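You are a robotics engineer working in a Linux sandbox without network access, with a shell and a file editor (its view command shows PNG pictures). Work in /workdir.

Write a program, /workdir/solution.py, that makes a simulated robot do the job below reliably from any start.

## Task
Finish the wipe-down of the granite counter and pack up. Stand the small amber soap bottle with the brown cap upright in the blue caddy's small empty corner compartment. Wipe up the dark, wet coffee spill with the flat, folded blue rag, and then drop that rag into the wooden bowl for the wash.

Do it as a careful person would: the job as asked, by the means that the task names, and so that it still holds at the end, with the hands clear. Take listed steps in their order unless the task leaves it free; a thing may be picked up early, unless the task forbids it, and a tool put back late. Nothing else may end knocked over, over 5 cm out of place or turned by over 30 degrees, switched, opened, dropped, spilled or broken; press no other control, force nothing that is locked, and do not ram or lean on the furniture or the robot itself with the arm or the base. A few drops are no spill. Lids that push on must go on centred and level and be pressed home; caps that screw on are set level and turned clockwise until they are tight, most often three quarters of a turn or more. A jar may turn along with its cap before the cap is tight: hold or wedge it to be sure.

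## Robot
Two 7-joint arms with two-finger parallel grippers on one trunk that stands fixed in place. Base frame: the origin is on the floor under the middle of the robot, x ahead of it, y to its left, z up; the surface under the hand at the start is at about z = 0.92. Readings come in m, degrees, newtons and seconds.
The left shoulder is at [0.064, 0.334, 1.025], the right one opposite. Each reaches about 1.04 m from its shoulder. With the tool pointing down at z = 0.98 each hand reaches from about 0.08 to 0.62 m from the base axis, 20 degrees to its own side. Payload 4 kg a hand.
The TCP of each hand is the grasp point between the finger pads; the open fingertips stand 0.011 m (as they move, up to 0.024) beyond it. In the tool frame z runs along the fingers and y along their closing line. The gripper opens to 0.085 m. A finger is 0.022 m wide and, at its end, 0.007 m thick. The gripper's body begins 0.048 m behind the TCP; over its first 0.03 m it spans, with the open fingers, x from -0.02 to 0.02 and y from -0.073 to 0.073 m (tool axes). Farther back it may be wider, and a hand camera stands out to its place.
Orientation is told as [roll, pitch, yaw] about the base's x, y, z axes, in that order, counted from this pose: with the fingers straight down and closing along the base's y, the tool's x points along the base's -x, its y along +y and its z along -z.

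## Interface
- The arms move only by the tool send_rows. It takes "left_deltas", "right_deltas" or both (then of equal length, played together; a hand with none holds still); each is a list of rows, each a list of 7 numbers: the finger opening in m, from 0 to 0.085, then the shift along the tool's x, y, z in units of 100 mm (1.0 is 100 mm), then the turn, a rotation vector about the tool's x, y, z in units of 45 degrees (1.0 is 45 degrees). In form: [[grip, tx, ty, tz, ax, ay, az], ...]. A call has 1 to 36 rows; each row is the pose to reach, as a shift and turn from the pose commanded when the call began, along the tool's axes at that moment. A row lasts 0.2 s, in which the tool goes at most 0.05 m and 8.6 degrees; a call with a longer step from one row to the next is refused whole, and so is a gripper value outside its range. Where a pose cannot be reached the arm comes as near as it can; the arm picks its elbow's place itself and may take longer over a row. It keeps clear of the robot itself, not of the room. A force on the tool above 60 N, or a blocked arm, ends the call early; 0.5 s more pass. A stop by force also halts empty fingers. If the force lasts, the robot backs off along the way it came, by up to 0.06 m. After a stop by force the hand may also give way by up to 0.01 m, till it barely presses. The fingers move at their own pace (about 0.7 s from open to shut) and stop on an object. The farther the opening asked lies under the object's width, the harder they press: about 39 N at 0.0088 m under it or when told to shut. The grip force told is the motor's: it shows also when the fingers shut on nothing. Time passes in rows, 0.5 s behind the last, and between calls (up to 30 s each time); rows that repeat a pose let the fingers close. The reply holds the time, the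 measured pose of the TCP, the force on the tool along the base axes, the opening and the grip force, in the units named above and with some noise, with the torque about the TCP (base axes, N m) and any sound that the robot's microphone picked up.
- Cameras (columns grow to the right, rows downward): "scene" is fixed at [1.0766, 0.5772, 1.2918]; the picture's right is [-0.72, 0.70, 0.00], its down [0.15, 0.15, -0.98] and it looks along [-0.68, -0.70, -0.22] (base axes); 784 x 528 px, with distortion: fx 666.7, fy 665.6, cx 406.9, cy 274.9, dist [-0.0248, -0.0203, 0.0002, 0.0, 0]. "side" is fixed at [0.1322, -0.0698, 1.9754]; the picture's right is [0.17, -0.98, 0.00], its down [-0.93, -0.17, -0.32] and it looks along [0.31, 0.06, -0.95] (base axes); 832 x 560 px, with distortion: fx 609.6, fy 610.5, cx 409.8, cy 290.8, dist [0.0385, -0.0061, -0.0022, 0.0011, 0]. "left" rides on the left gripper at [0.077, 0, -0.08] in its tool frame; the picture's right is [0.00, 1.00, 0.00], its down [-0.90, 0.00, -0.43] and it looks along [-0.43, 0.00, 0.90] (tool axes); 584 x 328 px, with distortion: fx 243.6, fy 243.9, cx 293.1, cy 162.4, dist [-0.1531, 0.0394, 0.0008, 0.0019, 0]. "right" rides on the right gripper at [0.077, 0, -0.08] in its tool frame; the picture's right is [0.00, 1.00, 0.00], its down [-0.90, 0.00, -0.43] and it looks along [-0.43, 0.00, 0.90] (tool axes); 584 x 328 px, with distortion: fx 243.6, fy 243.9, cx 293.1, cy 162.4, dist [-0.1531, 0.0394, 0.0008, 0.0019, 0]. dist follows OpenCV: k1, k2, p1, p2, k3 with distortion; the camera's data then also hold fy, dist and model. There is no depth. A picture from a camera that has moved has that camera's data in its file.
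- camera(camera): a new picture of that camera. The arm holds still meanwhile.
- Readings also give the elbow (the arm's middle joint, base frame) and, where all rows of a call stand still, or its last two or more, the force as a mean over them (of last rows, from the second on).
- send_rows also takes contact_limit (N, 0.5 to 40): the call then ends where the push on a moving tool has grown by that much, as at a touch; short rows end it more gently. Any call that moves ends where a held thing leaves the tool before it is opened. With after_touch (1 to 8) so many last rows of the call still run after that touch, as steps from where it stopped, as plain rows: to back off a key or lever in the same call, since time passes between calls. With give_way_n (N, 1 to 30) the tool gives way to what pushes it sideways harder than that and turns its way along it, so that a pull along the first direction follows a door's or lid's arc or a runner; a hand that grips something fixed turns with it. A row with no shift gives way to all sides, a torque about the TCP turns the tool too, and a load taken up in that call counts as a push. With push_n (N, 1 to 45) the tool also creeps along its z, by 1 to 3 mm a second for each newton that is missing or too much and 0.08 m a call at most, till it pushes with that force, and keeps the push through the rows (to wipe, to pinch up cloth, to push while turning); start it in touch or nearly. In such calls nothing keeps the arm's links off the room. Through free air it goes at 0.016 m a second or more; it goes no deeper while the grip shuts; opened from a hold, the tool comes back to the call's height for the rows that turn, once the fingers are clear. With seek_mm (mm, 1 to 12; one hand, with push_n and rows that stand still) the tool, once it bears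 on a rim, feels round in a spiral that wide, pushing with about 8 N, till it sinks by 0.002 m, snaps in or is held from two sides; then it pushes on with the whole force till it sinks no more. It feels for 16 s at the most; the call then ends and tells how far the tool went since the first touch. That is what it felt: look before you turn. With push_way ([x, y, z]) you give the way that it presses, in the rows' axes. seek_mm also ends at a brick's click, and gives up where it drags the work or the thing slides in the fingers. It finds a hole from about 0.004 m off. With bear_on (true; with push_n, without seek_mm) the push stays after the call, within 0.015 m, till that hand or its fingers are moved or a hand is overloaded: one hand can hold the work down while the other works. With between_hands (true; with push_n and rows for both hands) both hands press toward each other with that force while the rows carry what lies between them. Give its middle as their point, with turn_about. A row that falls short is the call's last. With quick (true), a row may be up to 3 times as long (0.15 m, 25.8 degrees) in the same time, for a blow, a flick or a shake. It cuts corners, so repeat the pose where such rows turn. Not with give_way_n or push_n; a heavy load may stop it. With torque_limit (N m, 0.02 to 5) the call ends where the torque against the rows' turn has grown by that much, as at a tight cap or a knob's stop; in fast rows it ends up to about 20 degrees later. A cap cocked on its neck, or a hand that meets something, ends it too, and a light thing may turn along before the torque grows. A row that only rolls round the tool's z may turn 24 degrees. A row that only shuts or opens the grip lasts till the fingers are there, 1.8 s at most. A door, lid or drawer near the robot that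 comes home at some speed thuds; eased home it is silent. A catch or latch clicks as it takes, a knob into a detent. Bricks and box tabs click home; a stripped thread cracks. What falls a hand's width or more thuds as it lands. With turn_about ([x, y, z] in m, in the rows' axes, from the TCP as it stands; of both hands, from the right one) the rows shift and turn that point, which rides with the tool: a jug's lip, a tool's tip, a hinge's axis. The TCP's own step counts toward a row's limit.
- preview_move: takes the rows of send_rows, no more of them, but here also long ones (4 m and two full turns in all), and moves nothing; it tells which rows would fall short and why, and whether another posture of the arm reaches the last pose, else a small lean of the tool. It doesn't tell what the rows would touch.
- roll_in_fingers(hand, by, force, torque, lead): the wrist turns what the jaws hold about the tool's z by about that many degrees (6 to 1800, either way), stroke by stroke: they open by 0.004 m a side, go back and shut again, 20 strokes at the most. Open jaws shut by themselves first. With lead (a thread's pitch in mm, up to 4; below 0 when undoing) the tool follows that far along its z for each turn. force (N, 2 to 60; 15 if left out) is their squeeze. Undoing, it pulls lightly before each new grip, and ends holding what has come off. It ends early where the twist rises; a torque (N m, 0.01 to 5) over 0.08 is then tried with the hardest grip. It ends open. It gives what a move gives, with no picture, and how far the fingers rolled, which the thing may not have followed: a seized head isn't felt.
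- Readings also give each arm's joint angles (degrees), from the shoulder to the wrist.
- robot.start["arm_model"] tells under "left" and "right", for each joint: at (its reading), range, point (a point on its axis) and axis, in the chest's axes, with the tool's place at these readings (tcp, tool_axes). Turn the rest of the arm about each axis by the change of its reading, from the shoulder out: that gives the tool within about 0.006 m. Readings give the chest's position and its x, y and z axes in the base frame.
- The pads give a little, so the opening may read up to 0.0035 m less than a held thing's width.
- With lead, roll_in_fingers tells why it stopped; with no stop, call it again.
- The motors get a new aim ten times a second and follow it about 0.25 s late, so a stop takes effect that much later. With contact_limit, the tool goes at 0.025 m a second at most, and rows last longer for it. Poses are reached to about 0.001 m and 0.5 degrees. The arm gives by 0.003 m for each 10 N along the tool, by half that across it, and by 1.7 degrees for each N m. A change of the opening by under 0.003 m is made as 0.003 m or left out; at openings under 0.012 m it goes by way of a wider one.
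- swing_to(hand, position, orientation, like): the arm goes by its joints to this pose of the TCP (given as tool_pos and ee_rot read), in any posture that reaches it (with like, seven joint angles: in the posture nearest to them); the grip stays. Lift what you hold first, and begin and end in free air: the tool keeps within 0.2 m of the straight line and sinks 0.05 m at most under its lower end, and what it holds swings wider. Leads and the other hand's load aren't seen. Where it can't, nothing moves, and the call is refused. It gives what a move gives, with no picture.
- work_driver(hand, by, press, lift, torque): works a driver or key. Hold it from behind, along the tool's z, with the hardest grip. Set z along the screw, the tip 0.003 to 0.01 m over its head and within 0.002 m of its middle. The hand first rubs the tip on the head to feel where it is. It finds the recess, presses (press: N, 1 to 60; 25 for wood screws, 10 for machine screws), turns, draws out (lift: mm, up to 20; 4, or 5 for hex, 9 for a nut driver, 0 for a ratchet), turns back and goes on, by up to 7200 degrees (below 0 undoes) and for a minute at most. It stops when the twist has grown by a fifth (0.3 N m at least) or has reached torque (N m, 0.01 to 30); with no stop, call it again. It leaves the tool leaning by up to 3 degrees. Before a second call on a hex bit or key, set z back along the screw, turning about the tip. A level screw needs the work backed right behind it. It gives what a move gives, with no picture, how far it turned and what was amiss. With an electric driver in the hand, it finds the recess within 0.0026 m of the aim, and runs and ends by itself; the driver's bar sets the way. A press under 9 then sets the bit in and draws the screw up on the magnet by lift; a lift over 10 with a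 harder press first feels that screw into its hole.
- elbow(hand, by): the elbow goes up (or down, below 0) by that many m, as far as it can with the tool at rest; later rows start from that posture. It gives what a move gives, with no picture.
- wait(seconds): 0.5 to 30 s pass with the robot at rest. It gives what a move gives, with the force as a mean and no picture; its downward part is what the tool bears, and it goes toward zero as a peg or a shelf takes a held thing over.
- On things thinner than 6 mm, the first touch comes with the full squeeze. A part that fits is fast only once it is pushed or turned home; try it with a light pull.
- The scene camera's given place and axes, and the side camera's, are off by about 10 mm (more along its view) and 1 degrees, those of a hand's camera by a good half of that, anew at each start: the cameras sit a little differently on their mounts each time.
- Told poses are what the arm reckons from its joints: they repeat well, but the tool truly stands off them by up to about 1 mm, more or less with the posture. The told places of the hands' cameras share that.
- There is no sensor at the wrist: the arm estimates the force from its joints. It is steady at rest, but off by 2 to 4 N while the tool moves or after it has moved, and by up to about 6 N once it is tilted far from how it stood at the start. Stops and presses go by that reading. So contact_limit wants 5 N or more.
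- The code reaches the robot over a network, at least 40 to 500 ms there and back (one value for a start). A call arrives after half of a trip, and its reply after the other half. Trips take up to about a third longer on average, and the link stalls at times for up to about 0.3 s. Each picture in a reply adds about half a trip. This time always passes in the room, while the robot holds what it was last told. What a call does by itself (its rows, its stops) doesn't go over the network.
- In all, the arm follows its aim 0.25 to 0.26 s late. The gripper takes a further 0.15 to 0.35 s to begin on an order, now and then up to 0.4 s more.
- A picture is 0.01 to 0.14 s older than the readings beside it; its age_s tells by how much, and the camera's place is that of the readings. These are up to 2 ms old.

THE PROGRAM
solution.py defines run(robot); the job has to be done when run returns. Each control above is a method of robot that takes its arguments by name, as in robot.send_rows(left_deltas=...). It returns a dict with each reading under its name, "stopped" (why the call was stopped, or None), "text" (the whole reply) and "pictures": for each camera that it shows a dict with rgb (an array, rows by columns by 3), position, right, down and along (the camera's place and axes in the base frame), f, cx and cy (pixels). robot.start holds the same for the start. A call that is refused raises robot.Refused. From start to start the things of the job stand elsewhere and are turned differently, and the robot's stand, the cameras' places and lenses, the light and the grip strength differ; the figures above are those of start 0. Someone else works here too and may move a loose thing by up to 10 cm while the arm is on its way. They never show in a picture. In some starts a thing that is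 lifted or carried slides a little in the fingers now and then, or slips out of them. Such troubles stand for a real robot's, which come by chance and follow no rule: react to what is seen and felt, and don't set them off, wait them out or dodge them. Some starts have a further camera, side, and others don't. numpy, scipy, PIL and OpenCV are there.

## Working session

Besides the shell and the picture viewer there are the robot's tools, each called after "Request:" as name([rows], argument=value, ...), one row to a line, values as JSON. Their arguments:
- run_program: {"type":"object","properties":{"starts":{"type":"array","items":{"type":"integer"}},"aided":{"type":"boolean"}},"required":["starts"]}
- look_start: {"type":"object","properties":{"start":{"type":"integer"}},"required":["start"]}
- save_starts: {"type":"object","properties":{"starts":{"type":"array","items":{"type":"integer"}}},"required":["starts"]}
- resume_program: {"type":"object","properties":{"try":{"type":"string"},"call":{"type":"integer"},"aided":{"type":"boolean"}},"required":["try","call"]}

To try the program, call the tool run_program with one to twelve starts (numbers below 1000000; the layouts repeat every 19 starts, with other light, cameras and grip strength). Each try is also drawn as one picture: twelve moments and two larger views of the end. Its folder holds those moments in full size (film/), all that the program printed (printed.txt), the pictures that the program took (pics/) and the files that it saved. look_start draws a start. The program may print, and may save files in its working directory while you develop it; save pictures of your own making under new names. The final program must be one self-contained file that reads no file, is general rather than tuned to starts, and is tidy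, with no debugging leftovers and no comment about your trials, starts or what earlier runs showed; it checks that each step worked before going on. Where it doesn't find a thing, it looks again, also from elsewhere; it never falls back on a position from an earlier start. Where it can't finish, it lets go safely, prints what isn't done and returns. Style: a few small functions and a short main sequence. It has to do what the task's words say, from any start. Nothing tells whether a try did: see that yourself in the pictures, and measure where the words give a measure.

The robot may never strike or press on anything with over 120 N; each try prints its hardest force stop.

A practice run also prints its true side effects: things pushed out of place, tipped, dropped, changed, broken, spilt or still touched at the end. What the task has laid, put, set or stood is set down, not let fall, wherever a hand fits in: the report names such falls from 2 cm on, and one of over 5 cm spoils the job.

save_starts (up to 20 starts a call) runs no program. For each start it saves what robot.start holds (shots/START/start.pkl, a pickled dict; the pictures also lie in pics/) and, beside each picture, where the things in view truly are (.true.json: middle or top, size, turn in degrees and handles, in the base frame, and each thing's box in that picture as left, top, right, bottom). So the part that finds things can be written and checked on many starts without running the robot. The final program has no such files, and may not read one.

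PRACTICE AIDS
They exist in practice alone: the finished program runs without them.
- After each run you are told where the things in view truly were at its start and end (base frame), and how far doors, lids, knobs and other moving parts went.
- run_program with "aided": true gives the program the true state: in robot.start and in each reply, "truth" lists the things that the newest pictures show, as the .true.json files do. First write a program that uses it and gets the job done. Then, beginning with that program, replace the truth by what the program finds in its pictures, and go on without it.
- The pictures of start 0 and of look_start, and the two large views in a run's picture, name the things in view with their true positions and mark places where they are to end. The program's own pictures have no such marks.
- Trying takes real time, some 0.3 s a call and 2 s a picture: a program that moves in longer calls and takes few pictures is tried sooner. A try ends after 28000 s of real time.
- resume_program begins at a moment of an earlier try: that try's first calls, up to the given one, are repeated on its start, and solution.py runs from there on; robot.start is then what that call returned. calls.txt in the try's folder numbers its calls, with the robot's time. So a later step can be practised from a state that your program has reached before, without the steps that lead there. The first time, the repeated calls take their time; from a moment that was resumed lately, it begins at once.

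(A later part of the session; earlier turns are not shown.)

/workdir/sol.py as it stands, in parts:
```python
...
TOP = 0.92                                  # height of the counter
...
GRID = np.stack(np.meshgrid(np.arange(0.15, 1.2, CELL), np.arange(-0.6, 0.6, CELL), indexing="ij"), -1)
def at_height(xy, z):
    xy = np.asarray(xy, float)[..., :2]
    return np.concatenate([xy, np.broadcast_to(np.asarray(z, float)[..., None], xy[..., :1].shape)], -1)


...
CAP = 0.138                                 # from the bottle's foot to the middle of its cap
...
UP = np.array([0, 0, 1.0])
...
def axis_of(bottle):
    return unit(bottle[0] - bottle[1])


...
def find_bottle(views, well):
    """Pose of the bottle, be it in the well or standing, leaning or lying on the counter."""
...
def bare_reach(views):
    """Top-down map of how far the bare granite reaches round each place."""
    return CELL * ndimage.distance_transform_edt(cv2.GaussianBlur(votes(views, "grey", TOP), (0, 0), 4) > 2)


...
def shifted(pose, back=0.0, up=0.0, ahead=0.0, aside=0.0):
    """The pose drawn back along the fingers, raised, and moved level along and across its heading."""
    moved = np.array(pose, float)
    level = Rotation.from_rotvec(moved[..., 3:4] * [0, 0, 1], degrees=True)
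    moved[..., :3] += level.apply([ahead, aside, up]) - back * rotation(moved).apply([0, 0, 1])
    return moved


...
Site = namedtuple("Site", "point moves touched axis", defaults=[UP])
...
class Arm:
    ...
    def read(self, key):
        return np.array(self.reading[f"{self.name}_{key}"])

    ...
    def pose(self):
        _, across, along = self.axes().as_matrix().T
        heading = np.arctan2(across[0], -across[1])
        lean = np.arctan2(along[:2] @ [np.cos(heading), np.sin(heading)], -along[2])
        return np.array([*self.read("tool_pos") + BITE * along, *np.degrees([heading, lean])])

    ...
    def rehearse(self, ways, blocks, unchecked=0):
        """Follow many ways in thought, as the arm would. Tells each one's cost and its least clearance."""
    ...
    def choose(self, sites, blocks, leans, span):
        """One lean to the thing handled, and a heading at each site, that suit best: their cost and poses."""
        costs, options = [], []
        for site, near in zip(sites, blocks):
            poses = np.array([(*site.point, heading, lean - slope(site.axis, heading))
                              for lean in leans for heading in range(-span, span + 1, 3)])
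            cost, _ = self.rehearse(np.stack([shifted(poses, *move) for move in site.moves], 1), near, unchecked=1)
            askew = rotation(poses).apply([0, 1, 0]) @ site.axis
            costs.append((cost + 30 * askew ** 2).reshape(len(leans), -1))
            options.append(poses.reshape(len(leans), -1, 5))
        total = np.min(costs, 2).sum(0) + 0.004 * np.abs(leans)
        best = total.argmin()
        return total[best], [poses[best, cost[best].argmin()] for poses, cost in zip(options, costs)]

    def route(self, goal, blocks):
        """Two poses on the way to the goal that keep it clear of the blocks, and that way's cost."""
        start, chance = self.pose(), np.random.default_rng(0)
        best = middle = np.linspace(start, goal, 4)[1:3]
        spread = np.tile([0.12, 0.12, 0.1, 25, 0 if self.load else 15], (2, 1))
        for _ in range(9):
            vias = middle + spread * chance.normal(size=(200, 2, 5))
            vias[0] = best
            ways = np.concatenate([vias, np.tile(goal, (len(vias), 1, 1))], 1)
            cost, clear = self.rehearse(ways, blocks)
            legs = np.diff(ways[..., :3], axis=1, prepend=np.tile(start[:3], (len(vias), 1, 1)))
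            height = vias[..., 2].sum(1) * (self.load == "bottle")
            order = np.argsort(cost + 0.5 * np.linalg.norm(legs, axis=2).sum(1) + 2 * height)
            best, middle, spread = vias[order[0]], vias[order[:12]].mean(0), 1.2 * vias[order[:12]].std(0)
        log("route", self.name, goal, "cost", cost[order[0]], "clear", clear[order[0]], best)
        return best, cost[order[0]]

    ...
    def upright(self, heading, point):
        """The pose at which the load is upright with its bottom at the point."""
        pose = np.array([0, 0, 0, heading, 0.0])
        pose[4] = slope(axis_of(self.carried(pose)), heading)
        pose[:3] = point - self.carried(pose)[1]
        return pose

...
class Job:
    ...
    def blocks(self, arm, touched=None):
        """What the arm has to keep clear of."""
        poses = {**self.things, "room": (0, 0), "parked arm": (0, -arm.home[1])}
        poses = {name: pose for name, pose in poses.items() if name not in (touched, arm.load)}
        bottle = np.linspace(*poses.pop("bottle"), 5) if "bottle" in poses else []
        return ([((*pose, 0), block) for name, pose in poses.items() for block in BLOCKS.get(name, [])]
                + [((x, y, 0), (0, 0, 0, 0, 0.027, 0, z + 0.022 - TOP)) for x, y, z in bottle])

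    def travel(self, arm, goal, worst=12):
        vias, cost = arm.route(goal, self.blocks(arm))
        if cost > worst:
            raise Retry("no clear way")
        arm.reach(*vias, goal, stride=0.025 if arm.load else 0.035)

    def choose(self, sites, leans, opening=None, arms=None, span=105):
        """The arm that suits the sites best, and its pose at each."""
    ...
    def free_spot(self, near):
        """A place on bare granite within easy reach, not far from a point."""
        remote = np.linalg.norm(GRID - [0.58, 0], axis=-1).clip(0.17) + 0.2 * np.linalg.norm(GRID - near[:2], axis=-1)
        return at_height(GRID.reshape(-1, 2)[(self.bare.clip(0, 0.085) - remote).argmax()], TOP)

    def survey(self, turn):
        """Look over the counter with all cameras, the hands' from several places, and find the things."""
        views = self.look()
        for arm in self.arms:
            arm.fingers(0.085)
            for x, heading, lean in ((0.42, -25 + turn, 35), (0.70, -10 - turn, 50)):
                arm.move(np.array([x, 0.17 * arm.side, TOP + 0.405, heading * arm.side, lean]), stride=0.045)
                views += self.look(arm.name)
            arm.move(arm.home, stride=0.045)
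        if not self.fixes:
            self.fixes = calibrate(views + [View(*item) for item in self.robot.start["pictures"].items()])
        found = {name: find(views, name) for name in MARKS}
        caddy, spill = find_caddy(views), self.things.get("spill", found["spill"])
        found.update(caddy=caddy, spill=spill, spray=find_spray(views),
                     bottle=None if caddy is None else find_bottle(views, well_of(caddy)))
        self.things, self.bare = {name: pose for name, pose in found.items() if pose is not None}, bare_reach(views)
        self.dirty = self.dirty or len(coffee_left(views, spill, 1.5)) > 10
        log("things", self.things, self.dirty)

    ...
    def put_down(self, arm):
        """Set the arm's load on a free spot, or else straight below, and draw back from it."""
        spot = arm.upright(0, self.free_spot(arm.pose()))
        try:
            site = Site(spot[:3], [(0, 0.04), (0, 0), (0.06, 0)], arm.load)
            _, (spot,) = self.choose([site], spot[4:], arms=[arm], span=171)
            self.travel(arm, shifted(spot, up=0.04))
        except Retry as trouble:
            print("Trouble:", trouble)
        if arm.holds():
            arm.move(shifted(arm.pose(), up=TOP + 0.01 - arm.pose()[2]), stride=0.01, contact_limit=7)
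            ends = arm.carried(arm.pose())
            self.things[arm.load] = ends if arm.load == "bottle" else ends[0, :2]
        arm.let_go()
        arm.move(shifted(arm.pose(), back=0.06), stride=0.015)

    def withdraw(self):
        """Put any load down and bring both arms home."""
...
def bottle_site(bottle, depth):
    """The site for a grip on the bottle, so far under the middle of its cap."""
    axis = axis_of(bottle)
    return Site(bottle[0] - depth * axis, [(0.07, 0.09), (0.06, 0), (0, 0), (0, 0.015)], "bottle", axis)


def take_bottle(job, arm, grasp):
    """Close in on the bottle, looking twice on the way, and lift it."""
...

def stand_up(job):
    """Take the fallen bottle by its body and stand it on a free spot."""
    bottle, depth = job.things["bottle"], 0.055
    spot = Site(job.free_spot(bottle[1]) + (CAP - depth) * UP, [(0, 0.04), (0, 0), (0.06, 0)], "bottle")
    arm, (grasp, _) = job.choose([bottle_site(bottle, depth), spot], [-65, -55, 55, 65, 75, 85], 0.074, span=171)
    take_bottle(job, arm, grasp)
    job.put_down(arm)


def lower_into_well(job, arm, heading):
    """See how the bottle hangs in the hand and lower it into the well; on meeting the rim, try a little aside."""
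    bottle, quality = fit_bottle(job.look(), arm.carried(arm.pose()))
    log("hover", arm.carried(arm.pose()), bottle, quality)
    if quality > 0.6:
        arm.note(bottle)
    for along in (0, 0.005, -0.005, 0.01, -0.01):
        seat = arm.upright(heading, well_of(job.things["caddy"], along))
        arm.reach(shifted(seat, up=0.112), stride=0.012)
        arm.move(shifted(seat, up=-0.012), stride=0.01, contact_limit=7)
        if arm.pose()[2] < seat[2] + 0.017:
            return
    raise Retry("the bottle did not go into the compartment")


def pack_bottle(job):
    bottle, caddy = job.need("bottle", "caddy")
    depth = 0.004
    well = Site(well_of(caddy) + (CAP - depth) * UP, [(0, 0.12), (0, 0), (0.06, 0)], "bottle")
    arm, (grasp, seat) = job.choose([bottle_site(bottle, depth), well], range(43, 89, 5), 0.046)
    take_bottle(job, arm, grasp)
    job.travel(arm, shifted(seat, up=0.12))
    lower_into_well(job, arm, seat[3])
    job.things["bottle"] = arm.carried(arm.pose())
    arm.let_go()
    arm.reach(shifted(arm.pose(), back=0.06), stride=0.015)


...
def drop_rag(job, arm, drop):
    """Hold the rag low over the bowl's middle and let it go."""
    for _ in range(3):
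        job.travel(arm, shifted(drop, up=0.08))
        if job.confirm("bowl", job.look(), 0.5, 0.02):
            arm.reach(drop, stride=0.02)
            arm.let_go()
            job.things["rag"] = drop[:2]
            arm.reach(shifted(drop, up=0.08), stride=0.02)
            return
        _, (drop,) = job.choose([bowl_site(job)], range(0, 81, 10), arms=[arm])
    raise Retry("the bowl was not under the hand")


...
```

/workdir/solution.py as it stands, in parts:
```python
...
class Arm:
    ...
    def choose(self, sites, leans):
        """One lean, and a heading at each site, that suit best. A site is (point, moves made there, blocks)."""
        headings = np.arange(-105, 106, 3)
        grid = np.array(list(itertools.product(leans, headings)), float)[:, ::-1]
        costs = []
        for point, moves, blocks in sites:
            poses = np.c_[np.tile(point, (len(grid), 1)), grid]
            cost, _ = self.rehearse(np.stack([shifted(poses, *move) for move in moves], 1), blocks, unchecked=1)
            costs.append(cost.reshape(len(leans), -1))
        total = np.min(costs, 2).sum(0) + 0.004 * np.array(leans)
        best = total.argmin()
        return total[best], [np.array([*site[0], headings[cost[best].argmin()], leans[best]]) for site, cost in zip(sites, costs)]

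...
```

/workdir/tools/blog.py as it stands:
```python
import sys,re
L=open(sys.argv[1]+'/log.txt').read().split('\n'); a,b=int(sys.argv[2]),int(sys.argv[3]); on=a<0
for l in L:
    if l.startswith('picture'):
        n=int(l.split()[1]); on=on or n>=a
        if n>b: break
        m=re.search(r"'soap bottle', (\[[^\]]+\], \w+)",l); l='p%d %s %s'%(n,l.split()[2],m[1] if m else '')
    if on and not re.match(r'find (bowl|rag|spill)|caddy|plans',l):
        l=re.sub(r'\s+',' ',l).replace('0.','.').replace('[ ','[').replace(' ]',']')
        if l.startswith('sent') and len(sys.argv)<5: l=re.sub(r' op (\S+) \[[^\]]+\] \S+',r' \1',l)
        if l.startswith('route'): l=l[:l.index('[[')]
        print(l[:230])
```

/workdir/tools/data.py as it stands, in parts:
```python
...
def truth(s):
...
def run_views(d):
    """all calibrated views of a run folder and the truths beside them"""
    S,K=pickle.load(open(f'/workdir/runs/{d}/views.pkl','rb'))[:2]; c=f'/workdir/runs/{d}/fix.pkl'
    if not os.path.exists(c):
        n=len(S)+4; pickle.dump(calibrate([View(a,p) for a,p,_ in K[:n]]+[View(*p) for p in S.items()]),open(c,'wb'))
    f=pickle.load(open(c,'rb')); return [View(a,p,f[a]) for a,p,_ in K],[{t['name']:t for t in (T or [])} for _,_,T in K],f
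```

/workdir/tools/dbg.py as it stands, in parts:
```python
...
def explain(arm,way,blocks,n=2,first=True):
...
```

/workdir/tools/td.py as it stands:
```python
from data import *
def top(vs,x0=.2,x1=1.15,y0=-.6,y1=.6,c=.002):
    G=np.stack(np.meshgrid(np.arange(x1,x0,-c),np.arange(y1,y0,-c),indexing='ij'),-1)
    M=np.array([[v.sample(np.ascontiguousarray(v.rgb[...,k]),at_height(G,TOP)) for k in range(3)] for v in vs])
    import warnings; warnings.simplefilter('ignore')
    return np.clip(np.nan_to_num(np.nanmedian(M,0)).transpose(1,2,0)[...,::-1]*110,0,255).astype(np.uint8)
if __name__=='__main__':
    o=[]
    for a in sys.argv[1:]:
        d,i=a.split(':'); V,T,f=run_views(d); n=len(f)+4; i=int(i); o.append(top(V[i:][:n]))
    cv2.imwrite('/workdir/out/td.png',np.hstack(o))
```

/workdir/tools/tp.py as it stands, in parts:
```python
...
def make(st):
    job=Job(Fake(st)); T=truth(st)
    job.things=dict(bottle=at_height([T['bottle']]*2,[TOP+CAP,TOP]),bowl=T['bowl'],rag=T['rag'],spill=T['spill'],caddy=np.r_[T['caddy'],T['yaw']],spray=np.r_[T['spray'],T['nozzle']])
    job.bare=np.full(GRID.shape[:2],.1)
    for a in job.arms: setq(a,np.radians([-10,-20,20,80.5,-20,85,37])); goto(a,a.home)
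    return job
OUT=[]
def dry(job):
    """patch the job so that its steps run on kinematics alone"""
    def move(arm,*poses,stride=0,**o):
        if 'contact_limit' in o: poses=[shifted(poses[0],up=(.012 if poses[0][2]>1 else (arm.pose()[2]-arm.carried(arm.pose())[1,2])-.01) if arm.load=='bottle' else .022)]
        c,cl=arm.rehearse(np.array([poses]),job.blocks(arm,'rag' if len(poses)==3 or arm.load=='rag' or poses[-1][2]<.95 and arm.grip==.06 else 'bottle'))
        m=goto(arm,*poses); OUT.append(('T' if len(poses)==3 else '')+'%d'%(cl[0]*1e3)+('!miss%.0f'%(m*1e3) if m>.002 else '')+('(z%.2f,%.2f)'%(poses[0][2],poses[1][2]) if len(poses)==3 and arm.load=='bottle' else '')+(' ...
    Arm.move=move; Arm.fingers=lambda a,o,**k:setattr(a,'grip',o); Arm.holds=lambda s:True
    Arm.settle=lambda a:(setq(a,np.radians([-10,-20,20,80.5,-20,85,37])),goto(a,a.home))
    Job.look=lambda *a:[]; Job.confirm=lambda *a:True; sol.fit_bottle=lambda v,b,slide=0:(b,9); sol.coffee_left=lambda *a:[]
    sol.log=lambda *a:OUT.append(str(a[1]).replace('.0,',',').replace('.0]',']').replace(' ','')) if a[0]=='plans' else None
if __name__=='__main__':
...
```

```bash
cd /workdir/tools; cat > tq.py <<'E'
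from dbg import *
job=make(7); arm=job.arms[1]; arm.grip=.046; site=bottle_site(job.things['bottle'],.004); bl=job.blocks(arm,'bottle')
for h,L in ((48,88),(54,88),(60,88),(54,80)):
    g=np.r_[site.point,h,L]; way=np.array([shifted(g,*m) for m in site.moves]); print(arm.rehearse(way[None],bl,1)); explain(arm,way[:3],bl)
E
python3 tq.py; cd ..; python3 tools/blog.py runs/006_start7 36 42 | cut -c1-170 | head -30; python3 tools/rep.py 6 7
```

```text
(array([4.444]), array([-0.01]))
   [ 0.855 0.144 1.146 48.  88.  ] miss0 [  20   53   -4   58 -123   30  133] el [ 0.38 -0.22  1.28] -8:[0.-0.020.]>top0.224 -7:[0.-0.03-0.02]>top0.224
   [ 0.862 0.151 1.056 48.  88.  ] miss0 [  21   61   -3   59 -134   36  144] el [ 0.41 -0.2   1.23] 9:[0.-0.03-0.02]>top0.2 15:[0.-0.04-0.04]>top0.2
   [ 0.902 0.196 1.054 48.  88.  ] miss0 [  23   70   -3   39 -122   27  130] el [ 0.42 -0.18  1.17] -8:[0.-0.05-0.06]>top0.224 -1:[0.-0.05-0.08]>top0.224
(array([3.051]), array([-0.008]))
   [ 0.861 0.139 1.146 54.  88.  ] miss0 [  16   56   -5   51 -108   35  119] el [ 0.4  -0.23  1.26] -3:[0.-0.020.]>top0.224 -1:[0.-0.03-0.02]>top0.224
   [ 0.867 0.147 1.056 54.  88.  ] miss0 [  16   64   -7   53 -117   38  133] el [ 0.42 -0.23  1.21] 13:[0.-0.03-0.02]>top0.2 18:[0.-0.020.]>top0.2
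   [ 0.902 0.196 1.054 54.  88.  ] miss0 [  21   73   -3   30 -106   32  114] el [ 0.44 -0.19  1.14] -1:[0.-0.05-0.06]>top0.224 4:[0.-0.04-0.04]>top0.224
(array([4.389]), array([-0.008]))
   [ 0.867 0.135 1.146 60.  88.  ] miss0 [ 15  61  -3  41 -97  43 106] el [ 0.42 -0.24  1.23] 3:[0.-0.020.]>top0.224 8:[0.-0.03-0.02]>top0.224
   [ 0.872 0.144 1.056 60.  88.  ] miss0 [  14   68   -6   43 -104   43  119] el [ 0.44 -0.24  1.18] 20:[0.-0.03-0.02]>top0.2 21:[0.-0.020.]>top0.2
   [ 0.902 0.196 1.054 60.  88.  ] miss0 [ 20  80   0  15 -94  40  96] el [ 0.45 -0.19  1.1 ] 7:[0.-0.05-0.06]>top0.2 7:[0.-0.05-0.06]>top0.224
(array([7.849]), array([-0.013]))
   [ 0.861 0.14  1.156 54.  80.  ] miss0 [ 13  56 -16  44 -72  28  91] el [ 0.4  -0.25  1.26] 3:[0.-0.020.]>top0.224 6:[0.-0.03-0.02]>top0.224
   [ 0.867 0.148 1.064 54.  80.  ] miss0 [ 10  63 -26  48 -82  23 112] el [ 0.43 -0.27  1.21] 6:[0.-0.03-0.02]>top0.2 12:[0.-0.04-0.04]>top0.2
   [ 0.902 0.196 1.054 54.  80.  ] miss0 [ 19  72 -13  25 -70  28  87] el [ 0.44 -0.2   1.15] -2:[0.-0.05-0.08]>top0.2 -2:[0.-0.05-0.06]>top0.2
p36 left [.531, .211, .994], 0
p37 side [.531, .211, .994], 0
fingers .0853 .0 [.366 .422 1.335 -1.135 42.4] [.8 -.3 -.1]
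sent left [.42 .17 1.325 -4. 35.] -> [.42 .172 1.325 -4. 35.3] F [-.8 -1. .1] .0853 None 
p38 left [.531, .211, .994], 0
sent left [.7 .17 1.325 5. 5.] -> [.7 .17 1.325 4.953 49.7] F [-1.2 1.3 1.5] .0853 None 
p39 left [.531, .211, .994], 0
sent left [.365 .42 1.335 -1. 42.] -> [.364 .42 1.334 -9.833 42.] F [.2 -1.1 -.8] .0853 None 
fingers .0853 .0 [.365 -.42 1.336 9.834 41.9] [1.2 .3 .4]
sent right [.42 -.17 1.325 4. 35.] -> [.419 -.169 1.324 4.385 35.] F [1.6 -1.6 .5] .0853 None 
p40 right [.531, .211, .994], 0
sent right [.7 -.17 1.325 -5. 5.] -> [.7 -.172 1.326 -5.2 5.] F [.9 -1.6 .7] .0853 None 
p41 right [.531, .211, .994], 0
sent right [.365 -.42 1.335 1. 42.] -> [.365 -.419 1.333 1. 42.3] F [.6 .1 -.6] .0853 None 
find bottle [.53 .212] 5.008
things {'bottle': ([.53 , .212]), 'bowl': ([.866, -.282]), 'rag': ([.801, .043]), 'spill': ([.947, .009]), 'caddy': ([.62 , .255, 3.035]), 'spray': ([.812, .197, 5.236])}
fingers .06 .0 [.365 -.419 1.334 9.833 42.] [.4 -.2 -.6]
route right [.755 .02 1.045 27. 6.] cost .004 clear .090 
sent right [.755 .02 1.045 27. 6.] -> [.754 .021 1.046 27.113 6.] F [1.2 -1.2 .6] .06 None 
p42 right [.531, .211, .994], 0
sent right [.797 .041 .985 27. 6.] -> [.798 .042 .986 27.113 6.1] F [-.2 -1.5 .7] .06 None 
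sent right [.797 .041 .92 27. 6.] -> [.798 .041 .943 27.052 6.401] F [.6 -.2 3.6] .06 stopped in row 13 (right hand): the force on the tool changed by as much as was aske
fingers .0136 29.2 [.798 .041 .945 27.026 6.7] [.9 -.6 7.6]
sent right [.797 .041 1.055 27. 6.] -> [.796 .042 1.047 27.158 59.3] F [1.5 -.1 .7] .0136 None 
== 006_start7 Trouble: the bottle has moved | Trouble: the bottle has moved | Done.
  [p6 rag .453,-.232,.927] [p7 rag .798,.034,.929] [(2.6,[[-60,73],[78,73]]),(3.23,[[57,88],[45,88]])] T19 
  TROUBLE the bottle has moved T24 [p15 rag .453,-.232,.927] [p16 rag .798,.034,.929] [(2.19,[[-60,73],[75,73]]),(4.74,[[57,83],[57,83]])] T19 
  TROUBLE the bottle has moved T24 [p24 rag .453,-.232,.927] [p25 rag .798,.034,.929] [(8.97,[[45,88],[78,88]]),(3.31,[[57,88],[42,88]])] T0 grip0.03/30.1 T-2 [p29 bottle .528,.208,1.12] touch@1.059 [p33 bottle .53,.21,.995 tilt1] T34 [p40 rag .453,-.232,.927] [p41 rag .798,.034,.929] [(162.27,[[27,65],[-36,65],[-3,65]]),(1.04,[[27,60],[3,60],[12,60]])] T90 touch@0.943 grip0.0136/29.2 before:746 T37 touch@0.949 T38 cells:0 T32 T105 [p55 rag .872,-.284,.944] [p61 rag .453,-.232,.927] [p62 rag .872,-.284,.944]
```

```bash
cd /workdir; python3 - <<'E'
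s=open('sol.py').read()
a='''            height = vias[..., 2].sum(1) * (self.load == "bottle")
            order = np.argsort(cost + 0.5 * np.linalg.norm(legs, axis=2).sum(1) + 2 * height)'''
b='''            if self.load == "bottle":
                cost += 2 * (vias[..., 2] - min(start[2], goal[2])).sum(1)
            order = np.argsort(cost + 0.5 * np.linalg.norm(legs, axis=2).sum(1))'''
assert a in s; open('sol.py','w').write(s.replace(a,b))
s=open('tools/tp.py').read()
s=s.replace("if a[0]=='plans' else None","if a[0]=='plans' else OUT.append('c%.1f'%a[4]) if a[0]=='route' and a[4]>.3 else None")
open('tools/tp.py','w').write(s)
E
cd tools; export OMP_NUM_THREADS=1 OPENBLAS_NUM_THREADS=1 B=1; (python3 tp.py 0 1 2 3 4 5 6 7 8 9 > /tmp/a.txt 2>&1 &  python3 tp.py 10 11 12 13 14 15 16 17 18 > /tmp/b.txt 2>&1; wait); cat /tmp/a.txt /tmp/b.txt
```

```text
0 [(1.06,[[-78,73],[-60,73]]),(0.56,[[6,43],[-48,43]])] T90 120 87 65 25 c0.4 T18(z1.07,1.16) 14 -69 23 T25 19s
1 [(0.77,[[-54,63],[-63,63]]),(0.69,[[0,48],[-42,48]])] T85 84 81 49 25 c0.4 T17(z1.08,1.16) 14 -69 20 T27 19s
2 [(0.38,[[-12,43],[33,43]]),(0.34,[[75,43],[30,43]])] T104 128 125 68 25 c0.4 T21(z1.07,1.17) 14 -68 39 T23 19s
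3 [(2.79,[[36,83],[78,83]]),(1.17,[[48,88],[45,88]])] T29 29 26 22[e28] 20[e27] c1.0 T21(z1.11,1.40) 14 -68 27 T37 27s
4 [(0.74,[[-75,58],[-57,58]]),(0.68,[[6,48],[-42,48]])] T89 88 88 58 25 c0.4 T16(z1.10,1.16) 14 -69 20 T27 20s
5 [(0.72,[[-72,58],[-57,58]]),(0.69,[[-6,48],[-42,48]])] T74 121 80 57 25 c0.4 T17(z1.07,1.16) 14 -69 21 T27 12s
6 [(0.72,[[-72,58],[-57,58]]),(0.68,[[9,48],[-42,48]])] T88 112 72 75 25 c0.4 T15(z1.07,1.15) 14 -69 20 T26 18s
7 [(2.87,[[-60,73],[78,73]]),(3.46,[[57,88],[45,88]])] T17[e23] 19[e23] 19 -1[e29] 0[e28] c1.6 T3(z1.23,1.33) 14 -68 21 T13 19s
8 [(0.73,[[-81,58],[-57,58]]),(0.73,[[-30,48],[-42,48]])] T94 123 108 51 25 c0.4 T20(z1.07,1.17)[e25] 14[e28] -69 19 T34 13s
9 [(0.72,[[-78,58],[-57,58]]),(0.71,[[-3,48],[-42,48]])] T78 102 53 50 25 c0.4 T19(z1.07,1.17) 14 -69 20 T27 18s
10 [(1.09,[[-60,73],[-60,73]]),(0.57,[[-15,43],[-48,43]])] T97 96 92 55 25 c0.4 T18(z1.09,1.17) 14 -69 22 T26 17s
11 [(0.74,[[-63,58],[-57,58]]),(0.69,[[63,48],[-42,48]])] T101 101 86 46 25 c0.4 T17(z1.08,1.16) 14 -69 20 T26 18s
12 [(0.39,[[21,43],[33,43]]),(0.34,[[66,43],[30,43]])] T104 131 111 59 17 c0.4 T20(z1.07,1.17) 14 -68 39 T23 18s
13 [(0.95,[[-51,58],[-57,58]]),(0.68,[[42,48],[-42,48]])] T80 80 78 58 25 c0.5 T19(z1.12,1.17) 14 -69 21 T26 18s
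14 [(1.06,[[-75,73],[-60,73]]),(0.55,[[24,43],[-48,43]])] T100 120 90 81 25 c0.4 T15(z1.07,1.15) 14 -69 23 T25 21s
15 [(1.07,[[-60,73],[-60,73]]),(0.56,[[-15,43],[-48,43]])] T87 87 84 73 25 c0.4 T16(z1.08,1.16) 14 -69 23 T25 20s
16 [(0.38,[[6,43],[33,43]]),(0.34,[[63,43],[30,43]])] T104 132 116 65 10 c0.4 T17(z1.07,1.16) 14 -68 39 T23 13s
17 [(0.72,[[-66,58],[-57,58]]),(0.68,[[15,48],[-42,48]])] T80 118 86 76 25 c0.4 T16(z1.07,1.15) 14 -69 21 T26 17s
18 [(0.72,[[-69,58],[-57,58]]),(0.68,[[12,48],[-42,48]])] T87 111 80 75 24 c0.4 T15(z1.07,1.15) 14 -69 20 T26 19s
```

```bash
cd /workdir; cat tools/e8.py | head -50; for d in 010_start31 010_start21; do cut -c1-260 runs/$d/probe.txt | head -14; done
```

```text
def run(robot):
    job = Job(robot)
    for arm in job.arms:
        arm.reading = robot.send_rows(**{f"{arm.name}_deltas": [[0.085, 0, 0, -0.35 * k, 0, 0, 0] for k in (1, 2)]})
        arm.settle()
    T = lambda r: [t for t in r.get("truth", []) if t["name"] == "soap bottle"][0]
    arm = job.arms[1]; out = []
    c = np.array(T(robot.start)["centre"])
    arm.move(shifted(np.array([c[0], c[1], 1.054, 40, 50.0]), 0.09, 0.1))
    try:
      for lean, deep, z in [(60, .009, 1.055), (43, 0, 1.054), (43, .009, 1.057)] * 4:
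        t = T(arm.reading); c = np.array(t["centre"])
        if t["tilt"] > 5: break
        g = shifted(np.array([c[0], c[1], z, 40, lean]), -deep)
        arm.fingers(0.046)
        arm.move(shifted(g, 0.06, 0.06), shifted(g, 0.06)); arm.move(g, stride=0.02)
        arm.take("bottle"); o = []
        def rep():
            t = T(arm.reading); d = np.array(t["centre"]) - arm.pose()[:3]
            o.append(f"{d[2]*1e3:.0f}/{t['tilt']}/{t['yaw']:.0f}/{arm.read('opening')*1e3:.1f}" + (f"LOST@{arm.pose()[2]:.2f}" if arm.reading['stopped'] else ""))
        rep()
        for x, y, up in [(c[0], c[1], .012), (.62, 0, .06), (.62, 0, .125), (.65, -.07, .125), (.62, 0, .125), (.62, 0, .02)]:
            p = shifted(g, up=up); p[:2] = x, y
            arm.move(p, stride=0.025); rep()
            if not arm.holds():
                break
        out.append(f"{lean} {deep} t{arm.reading['time_s']:.0f} F{arm.read('grasp_force')}: " + " ".join(o))
        if arm.holds():
            arm.move(shifted(p, up=-0.025), stride=0.005, contact_limit=7)
        arm.let_go(); arm.move(shifted(arm.pose(), 0.06, 0.03))
      out.append(str(T(arm.reading)))
      if T(arm.reading)["tilt"] > 5:
          arm.move(shifted(arm.pose(), up=0.1), arm.home); job.survey(0)
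    finally:
        open("probe.txt", "w").write("\n".join(out))
        pickle.dump((robot.start["pictures"], KEPT), open("views.pkl", "wb"))
60 0.009 t37 F42.5: -61/0/157/30.0 -61/1/157/30.0 -61/1/157/30.0 -61/1/157/30.0 -61/1/157/30.0 -61/1/157/30.0 -61/1/157/30.0
43 0 t58 F42.2: -68/0/154/30.5 -68/1/154/30.5 -68/1/154/30.5 -68/0/154/30.5 -68/0/154/30.5 -68/1/154/30.5 -68/0/154/30.5
43 0.009 t78 F42.6: -64/0/159/30.0 -64/1/158/30.0 -64/0/158/30.0 -64/1/159/30.0 -65/1/159/30.0 -64/0/158/30.0 -64/1/159/30.0
60 0.009 t99 F42.9: -61/0/160/30.0 -61/1/160/30.0 -61/1/160/30.0 -62/1/160/30.0 -61/1/160/30.0 -62/1/160/30.0 -61/1/160/30.0
43 0 t119 F42.8: -67/0/156/30.0 -68/1/156/30.0 -68/1/157/30.0 -68/1/156/30.0 -68/0/156/30.0 -68/1/156/30.0 -68/1/156/30.0
43 0.009 t141 F41.5: -64/0/160/30.0 -64/2/160/30.0 -65/2/160/30.0 -65/2/160/30.0 -65/2/160/30.0 -65/1/159/30.0 -65/2/160/30.0
60 0.009 t164 F42.7: -61/0/161/29.7 -62/1/161/29.7 -61/1/161/29.7 -62/1/161/29.7 -61/1/161/29.7 -62/1/161/29.7 -61/1/161/29.7
43 0 t185 F42.8: -67/0/157/30.5 -67/1/157/30.5 -68/0/157/30.5 -68/1/157/30.5 -68/1/157/30.5 -67/1/157/30.5 -68/0/157/30.5
43 0.009 t206 F43.2: -65/0/160/30.0 -65/1/159/30.0 -66/1/160/30.0 -66/1/160/30.0 -66/1/159/30.0 -66/1/159/30.0 -65/1/159/30.0
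60 0.009 t229 F43.0: -61/0/161/30.0 -62/1/161/30.0 -62/1/161/30.0 -62/1/161/30.0 -62/1/162/30.0 -62/1/161/30.0 -61/1/161/30.0
43 0 t250 F43.3: -68/0/157/30.5 -67/1/157/30.5 -68/0/156/30.5 -69/0/156/30.5 -69/0/157/30.5 -68/1/157/30.5 -68/0/157/30.5
43 0.009 t271 F43.0: -64/0/160/30.0 -64/2/160/30.0 -64/1/161/30.0 -64/1/160/30.0 -65/1/160/30.0 -65/1/160/30.0 -64/1/161/30.0
{'name': 'soap bottle', 'centre': [0.611, -0.007, 0.99], 'size': [0.052, 0.051, 0.141], 'yaw': 160.0, 'tilt': 0, 'foot_top_z': [0.92, 1.061]}
60 0.009 t39 F18.0: -60/0/-45/29.9 -61/1/-45/29.6 -61/1/-45/29.6 -61/0/-43/29.6 -62/1/-41/29.6 -62/1/-40/29.6 -62/1/-40/29.6
43 0 t64 F19.8: -68/0/-38/29.6 -68/1/-38/29.6 -68/0/-38/29.6 -68/0/-38/29.6 -68/0/-38/29.6 -68/0/-38/29.6 -68/1/-38/29.6
43 0.009 t87 F19.9: -65/0/-43/29.9 -64/2/-42/29.6 -65/1/-42/29.6 -65/1/-42/29.6 -67/1/-39/29.6 -66/1/-39/29.6 -66/1/-39/29.6
60 0.009 t110 F20.0: -62/0/-39/29.6 -62/1/-40/29.6 -61/1/-39/29.6 -62/0/-39/29.6 -62/1/-39/29.6 -66/1/-38/29.6 -66/1/-38/29.6
43 0 t133 F18.9: -67/0/-37/29.9 -68/0/-37/29.9 -68/0/-37/29.9 -68/0/-37/29.9 -68/0/-36/29.9 -68/0/-37/29.9 -68/1/-36/29.9
43 0.009 t156 F19.6: -63/1/-39/29.6 -63/1/-39/29.6 -64/0/-39/29.6 -64/1/-39/29.6 -63/0/-39/29.6 -64/1/-39/29.6 -64/1/-39/29.6
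60 0.009 t175 F14.6: -61/0/-40/29.6 -62/1/-40/29.6 -62/1/-40/29.6 -228/88/-129/0.0LOST@1.18
{'name': 'soap bottle', 'centre': [0.69, -0.072, 0.945], 'size': [0.052, 0.051, 0.141], 'yaw': -135.0, 'tilt': 91, 'foot_top_z': [0.912, 0.978]}
```

```bash
cd /workdir; python3 - <<'E'
s=open('sol.py').read()
for a,b in [("depth = 0.004","depth = 0.007"),("range(43, 89, 5), 0.046","range(53, 89, 5), 0.046"),("job.travel(arm, shifted(seat, up=0.12))","job.travel(arm, shifted(seat, up=0.12), 0.8)")]:
    assert a in s; s=s.replace(a,b)
open('sol.py','w').write(s)
E
cd tools; cat > ts.py <<'E'
from tp import *
from td import top
o=[]
for d,st in (('010_start21',21),('010_start40',40),('006_start20',20),('006_start7',7)):
    V,T,f=run_views(d); V=V[:8]; job=make(st)
    if st==20: V=[v for v in V if v.name!='side']
    job.bare=bare_reach(V); b=job.things['bottle']=find_bottle(V,np.r_[truth(st)['well'],.924]); s=job.free_spot(b[1])
    im=top(V); B=job.bare[24:500][::-1,::-1][:im.shape[0],:im.shape[1]]; im[B==0]//=3; im[(B>.06),2]=200
    cv2.circle(im,(int((.6-s[1])/.002),int((1.15-s[0])/.002)),13,(0,255,0),2); o.append(cv2.resize(im,None,fx=.7,fy=.7))
    print(d,b.ravel(),s)
cv2.imwrite('/workdir/out/td.png',np.vstack([np.hstack(o[:2]),np.hstack(o[2:])]))
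E
python3 ts.py
```

```text
Traceback (most recent call last):
  File "/workdir/tools/ts.py", line 9, in <module>
    cv2.circle(im,(int((.6-s[1])/.002),int((1.15-s[0])/.002)),13,(0,255,0),2); o.append(cv2.resize(im,None,fx=.7,fy=.7))
    ~~~~~~~~~~^^^^^^^^^^^^^^^^^^^^^^^^^^^^^^^^^^^^^^^^^^^^^^^^^^^^^^^^^^^^^^^
cv2.error: OpenCV(4.12.0) :-1: error: (-5:Bad argument) in function 'circle'
> Overload resolution failed:
>  - Layout of the output array img is incompatible with cv::Mat
>  - Expected Ptr<cv::UMat> for argument 'img'
```

View /workdir/out/td.png

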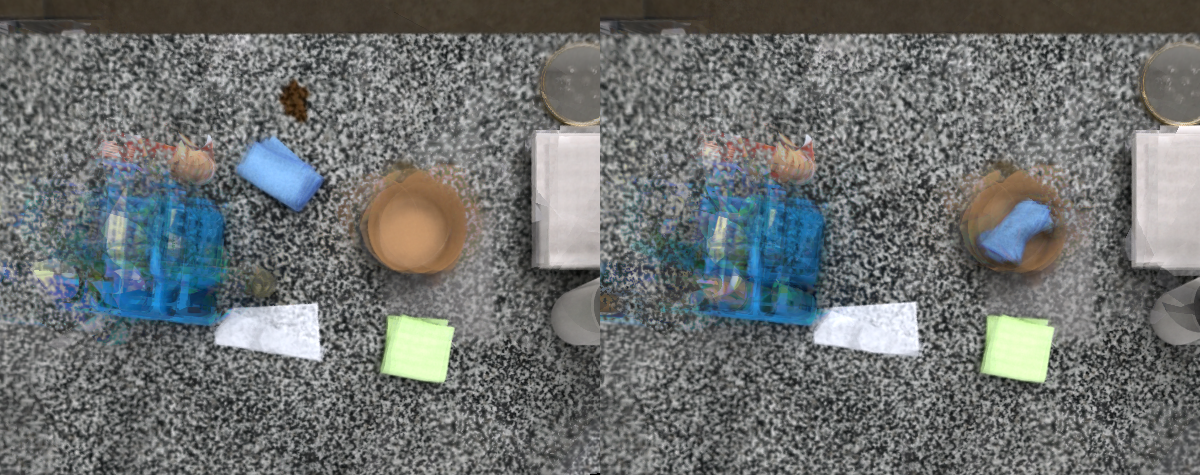

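```bash
cd /workdir/tools; sed -i 's/im=top(V); B/im=top(V).copy(); B/' ts.py; python3 ts.py
```

```text
010_start21 [ 0.74  -0.117  0.946  0.639 -0.024  0.945] [0.624 0.016 0.92 ]
010_start40 [0.595 0.142 0.944 0.617 0.006 0.947] [ 0.626 -0.044  0.92 ]
006_start20 [ 0.4   -0.175  1.057  0.4   -0.175  0.919] [ 0.642 -0.06   0.92 ]
006_start7 [0.902 0.195 1.058 0.902 0.195 0.92 ] [0.666 0.064 0.92 ]
```

View /workdir/out/td.png

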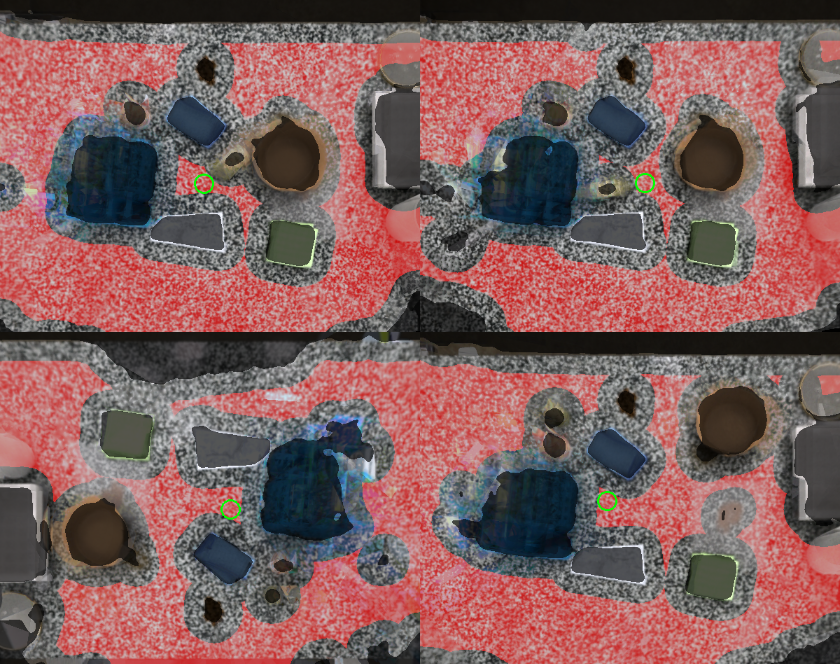

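```bash
cd /workdir/tools; cat > tl.py <<'E'
from tp import *
import sol
B={}
def bare(st):
    d={2:'006_start21',1:'006_start20',0:'006_start29'}[st]; V,T,f=run_views(d); return bare_reach(V[:8])
for a in sys.argv[1:]:
    st,x,y,h=map(float,a.split(',')); st=int(st); job=make(st); dry(job); OUT.clear(); t=time.time()
    job.bare=B.setdefault(st,bare(st)) if st not in B else B[st]
    ax=np.array([np.cos(np.radians(h)),np.sin(np.radians(h)),0]); c=np.array([x,y,.946]); job.things['bottle']=np.array([c+.0675*ax,c-.0705*ax])
    try: stand_up(job); job.withdraw(); OUT.append(str(job.things['bottle'].ravel().round(2)))
    except Retry as e: OUT.append('RETRY '+str(e))
    print(a,*OUT,'%.0fs'%(time.time()-t),flush=True)
E
export OMP_NUM_THREADS=1 OPENBLAS_NUM_THREADS=1; (python3 tl.py 2,.69,-.072,-43 2,.606,.077,99 2,.62,.0,180 2,.62,0,-130 2,.62,.08,0 > /tmp/a.txt 2>&1 &  python3 tl.py 1,.66,-.03,0 1,.66,-.03,180 1,.66,-.03,-90 1,.66,-.03,135 1,.37,-.15,-60 > /tmp/b.txt 2>&1; wait); cat /tmp/a.txt /tmp/b.txt
```

```text
2,.69,-.072,-43 [(2029.57,[[-105,-5],[-18,85]]),(16.57,[[93,35],[147,-55]])] RETRY no clear grasp 7s
2,.606,.077,99 [(4.88,[[111,-5],[-15,85]]),(27.52,[[-24,25],[150,-65]])] T55 65 21 -16 -14 [(0.82,[[24,85]])] c0.9 T2(z1.01,1.01) 9 32 T28 [0.62 0.07 1.05 0.62 0.07 0.92] 14s
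2,.62,.0,180 [(0.53,[[0,35],[-150,-55]]),(0.53,[[0,35],[150,-55]])] T112 122 73 24 24 [(0.56,[[-141,-55]])] c0.4 T25(z1.01,1.01) 10 73 T34 [ 0.62 -0.01  1.06  0.62 -0.01  0.92] 15s
2,.62,0,-130 [(0.77,[[45,35],[-144,-55]]),(0.46,[[-129,-35],[69,55]])] T112 127 60 24 24 [(0.51,[[33,55]])] c1.1 T26(z1.00,1.01) 10 82 T25 [ 0.62 -0.01  1.06  0.62 -0.01  0.92] 19s
2,.62,.08,0 [(40.15,[[90,-5],[63,85]]),(29.38,[[102,35],[-135,-55]])] RETRY no clear grasp 3s
1,.66,-.03,0 [(30.43,[[-93,35],[135,-55]]),(33.35,[[93,25],[141,-65]])] RETRY no clear grasp 7s
Trouble: no clear grasp
1,.66,-.03,180 [(0.54,[[0,35],[135,-55]]),(0.62,[[0,35],[147,-55]])] T82 83 40 24 14 [(252.63,[[150,-55]])] -16 10 T25 [ 0.59 -0.03  0.92  0.73 -0.03  0.92] 14s
1,.66,-.03,-90 [(23.11,[[33,35],[96,-55]]),(3.04,[[90,25],[147,-65]])] T61[e29] 85[e29] 4 -10 -1 [(0.93,[[168,-65]])] c0.6 T16(z1.01,1.03) 10 21 T32 [ 0.66 -0.04  1.06  0.66 -0.04  0.92] 19s
Trouble: no clear grasp
1,.66,-.03,135 [(0.57,[[-45,35],[129,-55]]),(0.72,[[-45,35],[144,-55]])] T112 124 53 24 24 [(275.88,[[171,-55]])] -15 14 T27 [ 0.61  0.02  0.92  0.71 -0.08  0.92] 14s
1,.37,-.15,-60 [(22,[[-96,-5],[75,85]]),(1.42,[[-63,-15],[75,75]])] T10 10 9 17 17 [(0.74,[[-15,75]])] c0.4 T28(z1.01,1.01) 10 34 T25 [0.43 0.08 1.06 0.43 0.08 0.92] 18s
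```

```bash
cd /workdir; python3 - <<'E'
s=open('/workdir/sol.py').read()
def sub(a,b,new):
    global s
    i=s.index(a); j=s.index(b,i); s=s[:i]+new+s[j:]
def rep(a,b):
    global s
    assert s.count(a)==1,(s.count(a),a); s=s.replace(a,b)
sub("        remote = np.linalg.norm(GRID - [0.58","    def survey(",'''        remote = np.linalg.norm(GRID - np.clip(near[:2], [0.42, -0.12], [0.68, 0.12]), axis=-1)
        return at_height(GRID.reshape(-1, 2)[(self.bare.clip(0, 0.085) - 0.2 * remote).argmax()], TOP)

''')
rep('''        """Set the arm's load on a free spot, or else straight below, and draw back from it."""
        spot = arm.upright(0, self.free_spot(arm.pose()))
''','''        """Set the load on a free spot: upright if the grip allows that, else as it is and close to the robot."""
        spot = arm.upright(0, self.free_spot(arm.pose()))
        if spot[4] > 95:
            spot = np.array([*self.free_spot([0, 0]) + 0.026 * UP, 0, arm.pose()[4]])
''')
rep("arms=[arm], span=171)","arms=[arm])")
sub("def stand_up(job):","def lower_into_well",'''def stand_up(job):
    """Take the fallen bottle by its body and stand it on a free spot, or first fetch it nearer."""
    bottle, depth = job.things["bottle"], 0.055
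    body = bottle_site(bottle, depth)
    spot = Site(job.free_spot(bottle[1]) + (CAP - depth) * UP, [(0, 0.04), (0, 0), (0.06, 0)], "bottle")
    try:
        arm, (grasp, _) = job.choose([body, spot], range(50, 86, 7), 0.074, span=177)
    except Retry:
        arm, (grasp,) = job.choose([body], range(100, 151, 10), 0.074, span=177)
    take_bottle(job, arm, grasp)
    job.put_down(arm)


''')
rep("0.004 * np.abs(leans)","0.004 * np.array(leans)")
open('/workdir/sol.py','w').write(s)
s=open('/workdir/tools/tl.py').read()
s=s.replace("try: stand_up(job); job.withdraw(); OUT.append(str(job.things['bottle'].ravel().round(2)))","""try:
        for k in range(3):
            stand_up(job); job.withdraw(); OUT.append(str(job.things['bottle'].ravel().round(2)))
            if axis_of(job.things['bottle'])[2]>.9: break
            job.things['bottle'][:,2]=.946; OUT.append('\\n     ')""")
open('/workdir/tools/tl.py','w').write(s)
E
cd tools; export OMP_NUM_THREADS=1 OPENBLAS_NUM_THREADS=1; (python3 tl.py 2,.69,-.072,-43 2,.606,.077,99 2,.62,.0,180 2,.62,0,-130 2,.62,.08,0 > /tmp/a.txt 2>&1 &  python3 tl.py 1,.66,-.03,0 1,.66,-.03,180 1,.66,-.03,-90 1,.66,-.03,135 1,.37,-.15,-60 > /tmp/b.txt 2>&1; wait); cat /tmp/a.txt /tmp/b.txt
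```

```text
2,.69,-.072,-43 [(2029.57,[[-105,-5],[-18,85]]),(23.22,[[-96,-40],[36,50]])] [(1.24,[[-45,40]]),(1.27,[[-45,40]])] T77 114 38 4 1 [(0.78,[[-96,40]])] c0.3 T18(z0.98,0.97) -16 13 T24 [ 0.35 -0.04  0.92  0.36  0.09  0.92] 
      [(0.83,[[-99,-26],[-87,64]]),(0.37,[[-96,-40],[99,50]])] T108 125 70 24 24 [(0.51,[[105,50]])] c0.9 T24(z1.00,1.02) 10 30 T26 [0.36 0.02 1.06 0.36 0.02 0.92] 33s
2,.606,.077,99 [(4.86,[[111,-5],[-15,85]]),(28.08,[[156,-26],[30,64]])] T55 65 21 -16 -14 [(0.82,[[24,85]])] c0.9 T2(z1.01,1.01) 9 32 T28 [0.62 0.07 1.05 0.62 0.07 0.92] 20s
2,.62,.0,180 [(0.49,[[-177,-40],[-33,50]]),(0.49,[[177,-40],[36,50]])] T108 119 70 24 24 [(0.49,[[39,50]])] c0.3 T29(z1.01,1.01) 10 85 T24 [ 0.62 -0.01  1.06  0.62 -0.01  0.92] 20s
2,.62,0,-130 [(1.27,[[-135,-33],[51,57]]),(0.45,[[-129,-40],[75,50]])] T108 123 54 24 24 [(0.49,[[24,50]])] c0.4 T27(z1.01,1.01) 10 88 T22 [ 0.62 -0.01  1.06  0.62 -0.01  0.92] 13s
2,.62,.08,0 [(40.16,[[90,-5],[60,85]]),(30.89,[[-90,-40],[84,50]])] [(1.8,[[3,40]]),(1.8,[[3,40]])] T52 52 8 2 13 [(0.78,[[48,40]])] T27(z0.98,0.96) -15 14 T23 [ 0.39  0.05  0.92  0.3  -0.05  0.92] 
      [(0.41,[[48,-33],[-90,57]]),(4.87,[[27,-19],[102,71]])] T100 100 37 24 24 [(0.57,[[-90,57]])] c0.4 T27(z1.01,1.01) 9 39 T29 [0.36 0.02 1.06 0.36 0.02 0.92] 26s
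1,.66,-.03,0 [(34.59,[[90,-40],[-81,50]]),(52.99,[[-90,-26],[-54,64]])] [(0.59,[[0,20]]),(0.58,[[0,20]])] T63 91 48 24 22 [(0.69,[[-6,20]])] T30(z0.98,0.97) -15 12 T32 [0.48 0.08 0.92 0.35 0.09 0.92] 
      [(0.8,[[-6,-19],[-75,71]]),(0.94,[[-9,-12],[78,78]])] T119 137 59 24 24 [(0.64,[[54,71]])] c0.4 T27(z1.01,1.01) 10 40 T28 [0.43 0.08 1.06 0.43 0.08 0.92] 43s
1,.66,-.03,180 [(0.63,[[-177,-33],[-75,57]]),(0.62,[[177,-33],[-45,57]])] T61 85 43 24 15 [(0.69,[[-45,57]])] c0.4 T26(z1.00,1.02) 10 44 T28 [ 0.65 -0.03  1.06  0.65 -0.03  0.92] 21s
1,.66,-.03,-90 [(26.47,[[-153,-33],[-30,57]]),(7.13,[[-96,-19],[21,71]])] T58[e26] 70[e26] 1 -23 -18 [(1.96,[[-15,71]])] c1.7 T0(z1.04,1.00) 10 37 T32 [ 0.66 -0.04  1.06  0.66 -0.04  0.92] 19s
Trouble: no clear grasp
Trouble: no clear grasp
Trouble: no clear grasp
1,.66,-.03,135 [(0.52,[[135,-40],[-90,50]]),(1.1,[[141,-33],[-51,57]])] T109 126 49 24 24 [(283.12,[[-57,50]])] -15 9 T23 [ 0.61  0.02  0.92  0.71 -0.08  0.92] 
      [(0.52,[[135,-40],[-90,50]]),(1.1,[[141,-33],[-51,57]])] T109 126 49 24 24 [(283.12,[[-57,50]])] -15 13 T23 [ 0.61  0.02  0.92  0.71 -0.08  0.92] 
      [(0.52,[[135,-40],[-90,50]]),(1.1,[[141,-33],[-51,57]])] T109 126 49 24 24 [(283.12,[[-57,50]])] -15 9 T23 [ 0.61  0.02  0.92  0.71 -0.08  0.92] 
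      32s
1,.37,-.15,-60 [(13.54,[[-96,-5],[-105,85]]),(1.78,[[-63,-26],[99,64]])] c0.4 T6 6 5 6 14 [(0.64,[[105,64]])] c0.5 T28(z1.01,1.02) 10 43 T30 [ 0.32 -0.11  1.06  0.32 -0.11  0.92] 11s
```

```bash
cd /workdir/tools; cat > tq.py <<'E'
from dbg import *
job=make(1); arm=job.arms[0]; arm.grip=.074
g=np.array([.651,-.021,.946,135,-40]); e=np.array([.65,-.03,1.04,-75,50])
explain(arm,[*np.linspace(arm.home,shifted(g,.07,.09),4)[1:],g,*np.linspace(g,e,7)[1:]],job.blocks(arm,'bottle'),n=0)
E
python3 tq.py
```

```text
   [ 0.45  0.284 1.253 38.333 14.667] miss0 [-10   8 -34  60  18 104 -55] el [0.12 0.35 1.44]
   [ 0.534  0.147  1.171 86.667 -12.667] miss0 [   0   29  -29   47    2  101 -111] el [0.26 0.34 1.39]
   [ 0.619  0.011  1.09 135.  -40.  ] miss0 [   7   22  -21   84   -7   36 -155] el [0.22 0.31 1.42]
   [ 0.651 -0.021  0.946 135.  -40.  ] miss0 [  12   35  -19   91   -5   16 -154] el [0.3  0.28 1.37]
   [ 0.651 -0.022  0.962 100.  -25.  ] miss0 [   8   49  -31   55    3   63 -128] el [0.37 0.29 1.3 ]
   [ 0.651 -0.024  0.977 65.  -10.  ] miss1 [ 25  67 -28   4  16 107 -95] el [0.41 0.17 1.19]
   [ 0.651 -0.026 0.993 30.   5.  ] miss1 [ 32  65 -20   4  24 107 -62] el [0.39 0.13 1.2 ]
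   [ 0.65 -0.027 1.009 -5.  20.  ] miss0 [ 25  44 -25  52  30  70 -43] el [0.33 0.21 1.33]
   [ 0.65  -0.028  1.024 -40.   35.  ] miss0 [  4  36 -41  77  30  40 -10] el [0.31 0.32 1.37]
   [ 0.65 -0.03  1.04 -75.  50. ] miss0 [-18  56 -74  74  25  42  38] el [0.39 0.45 1.26]
```

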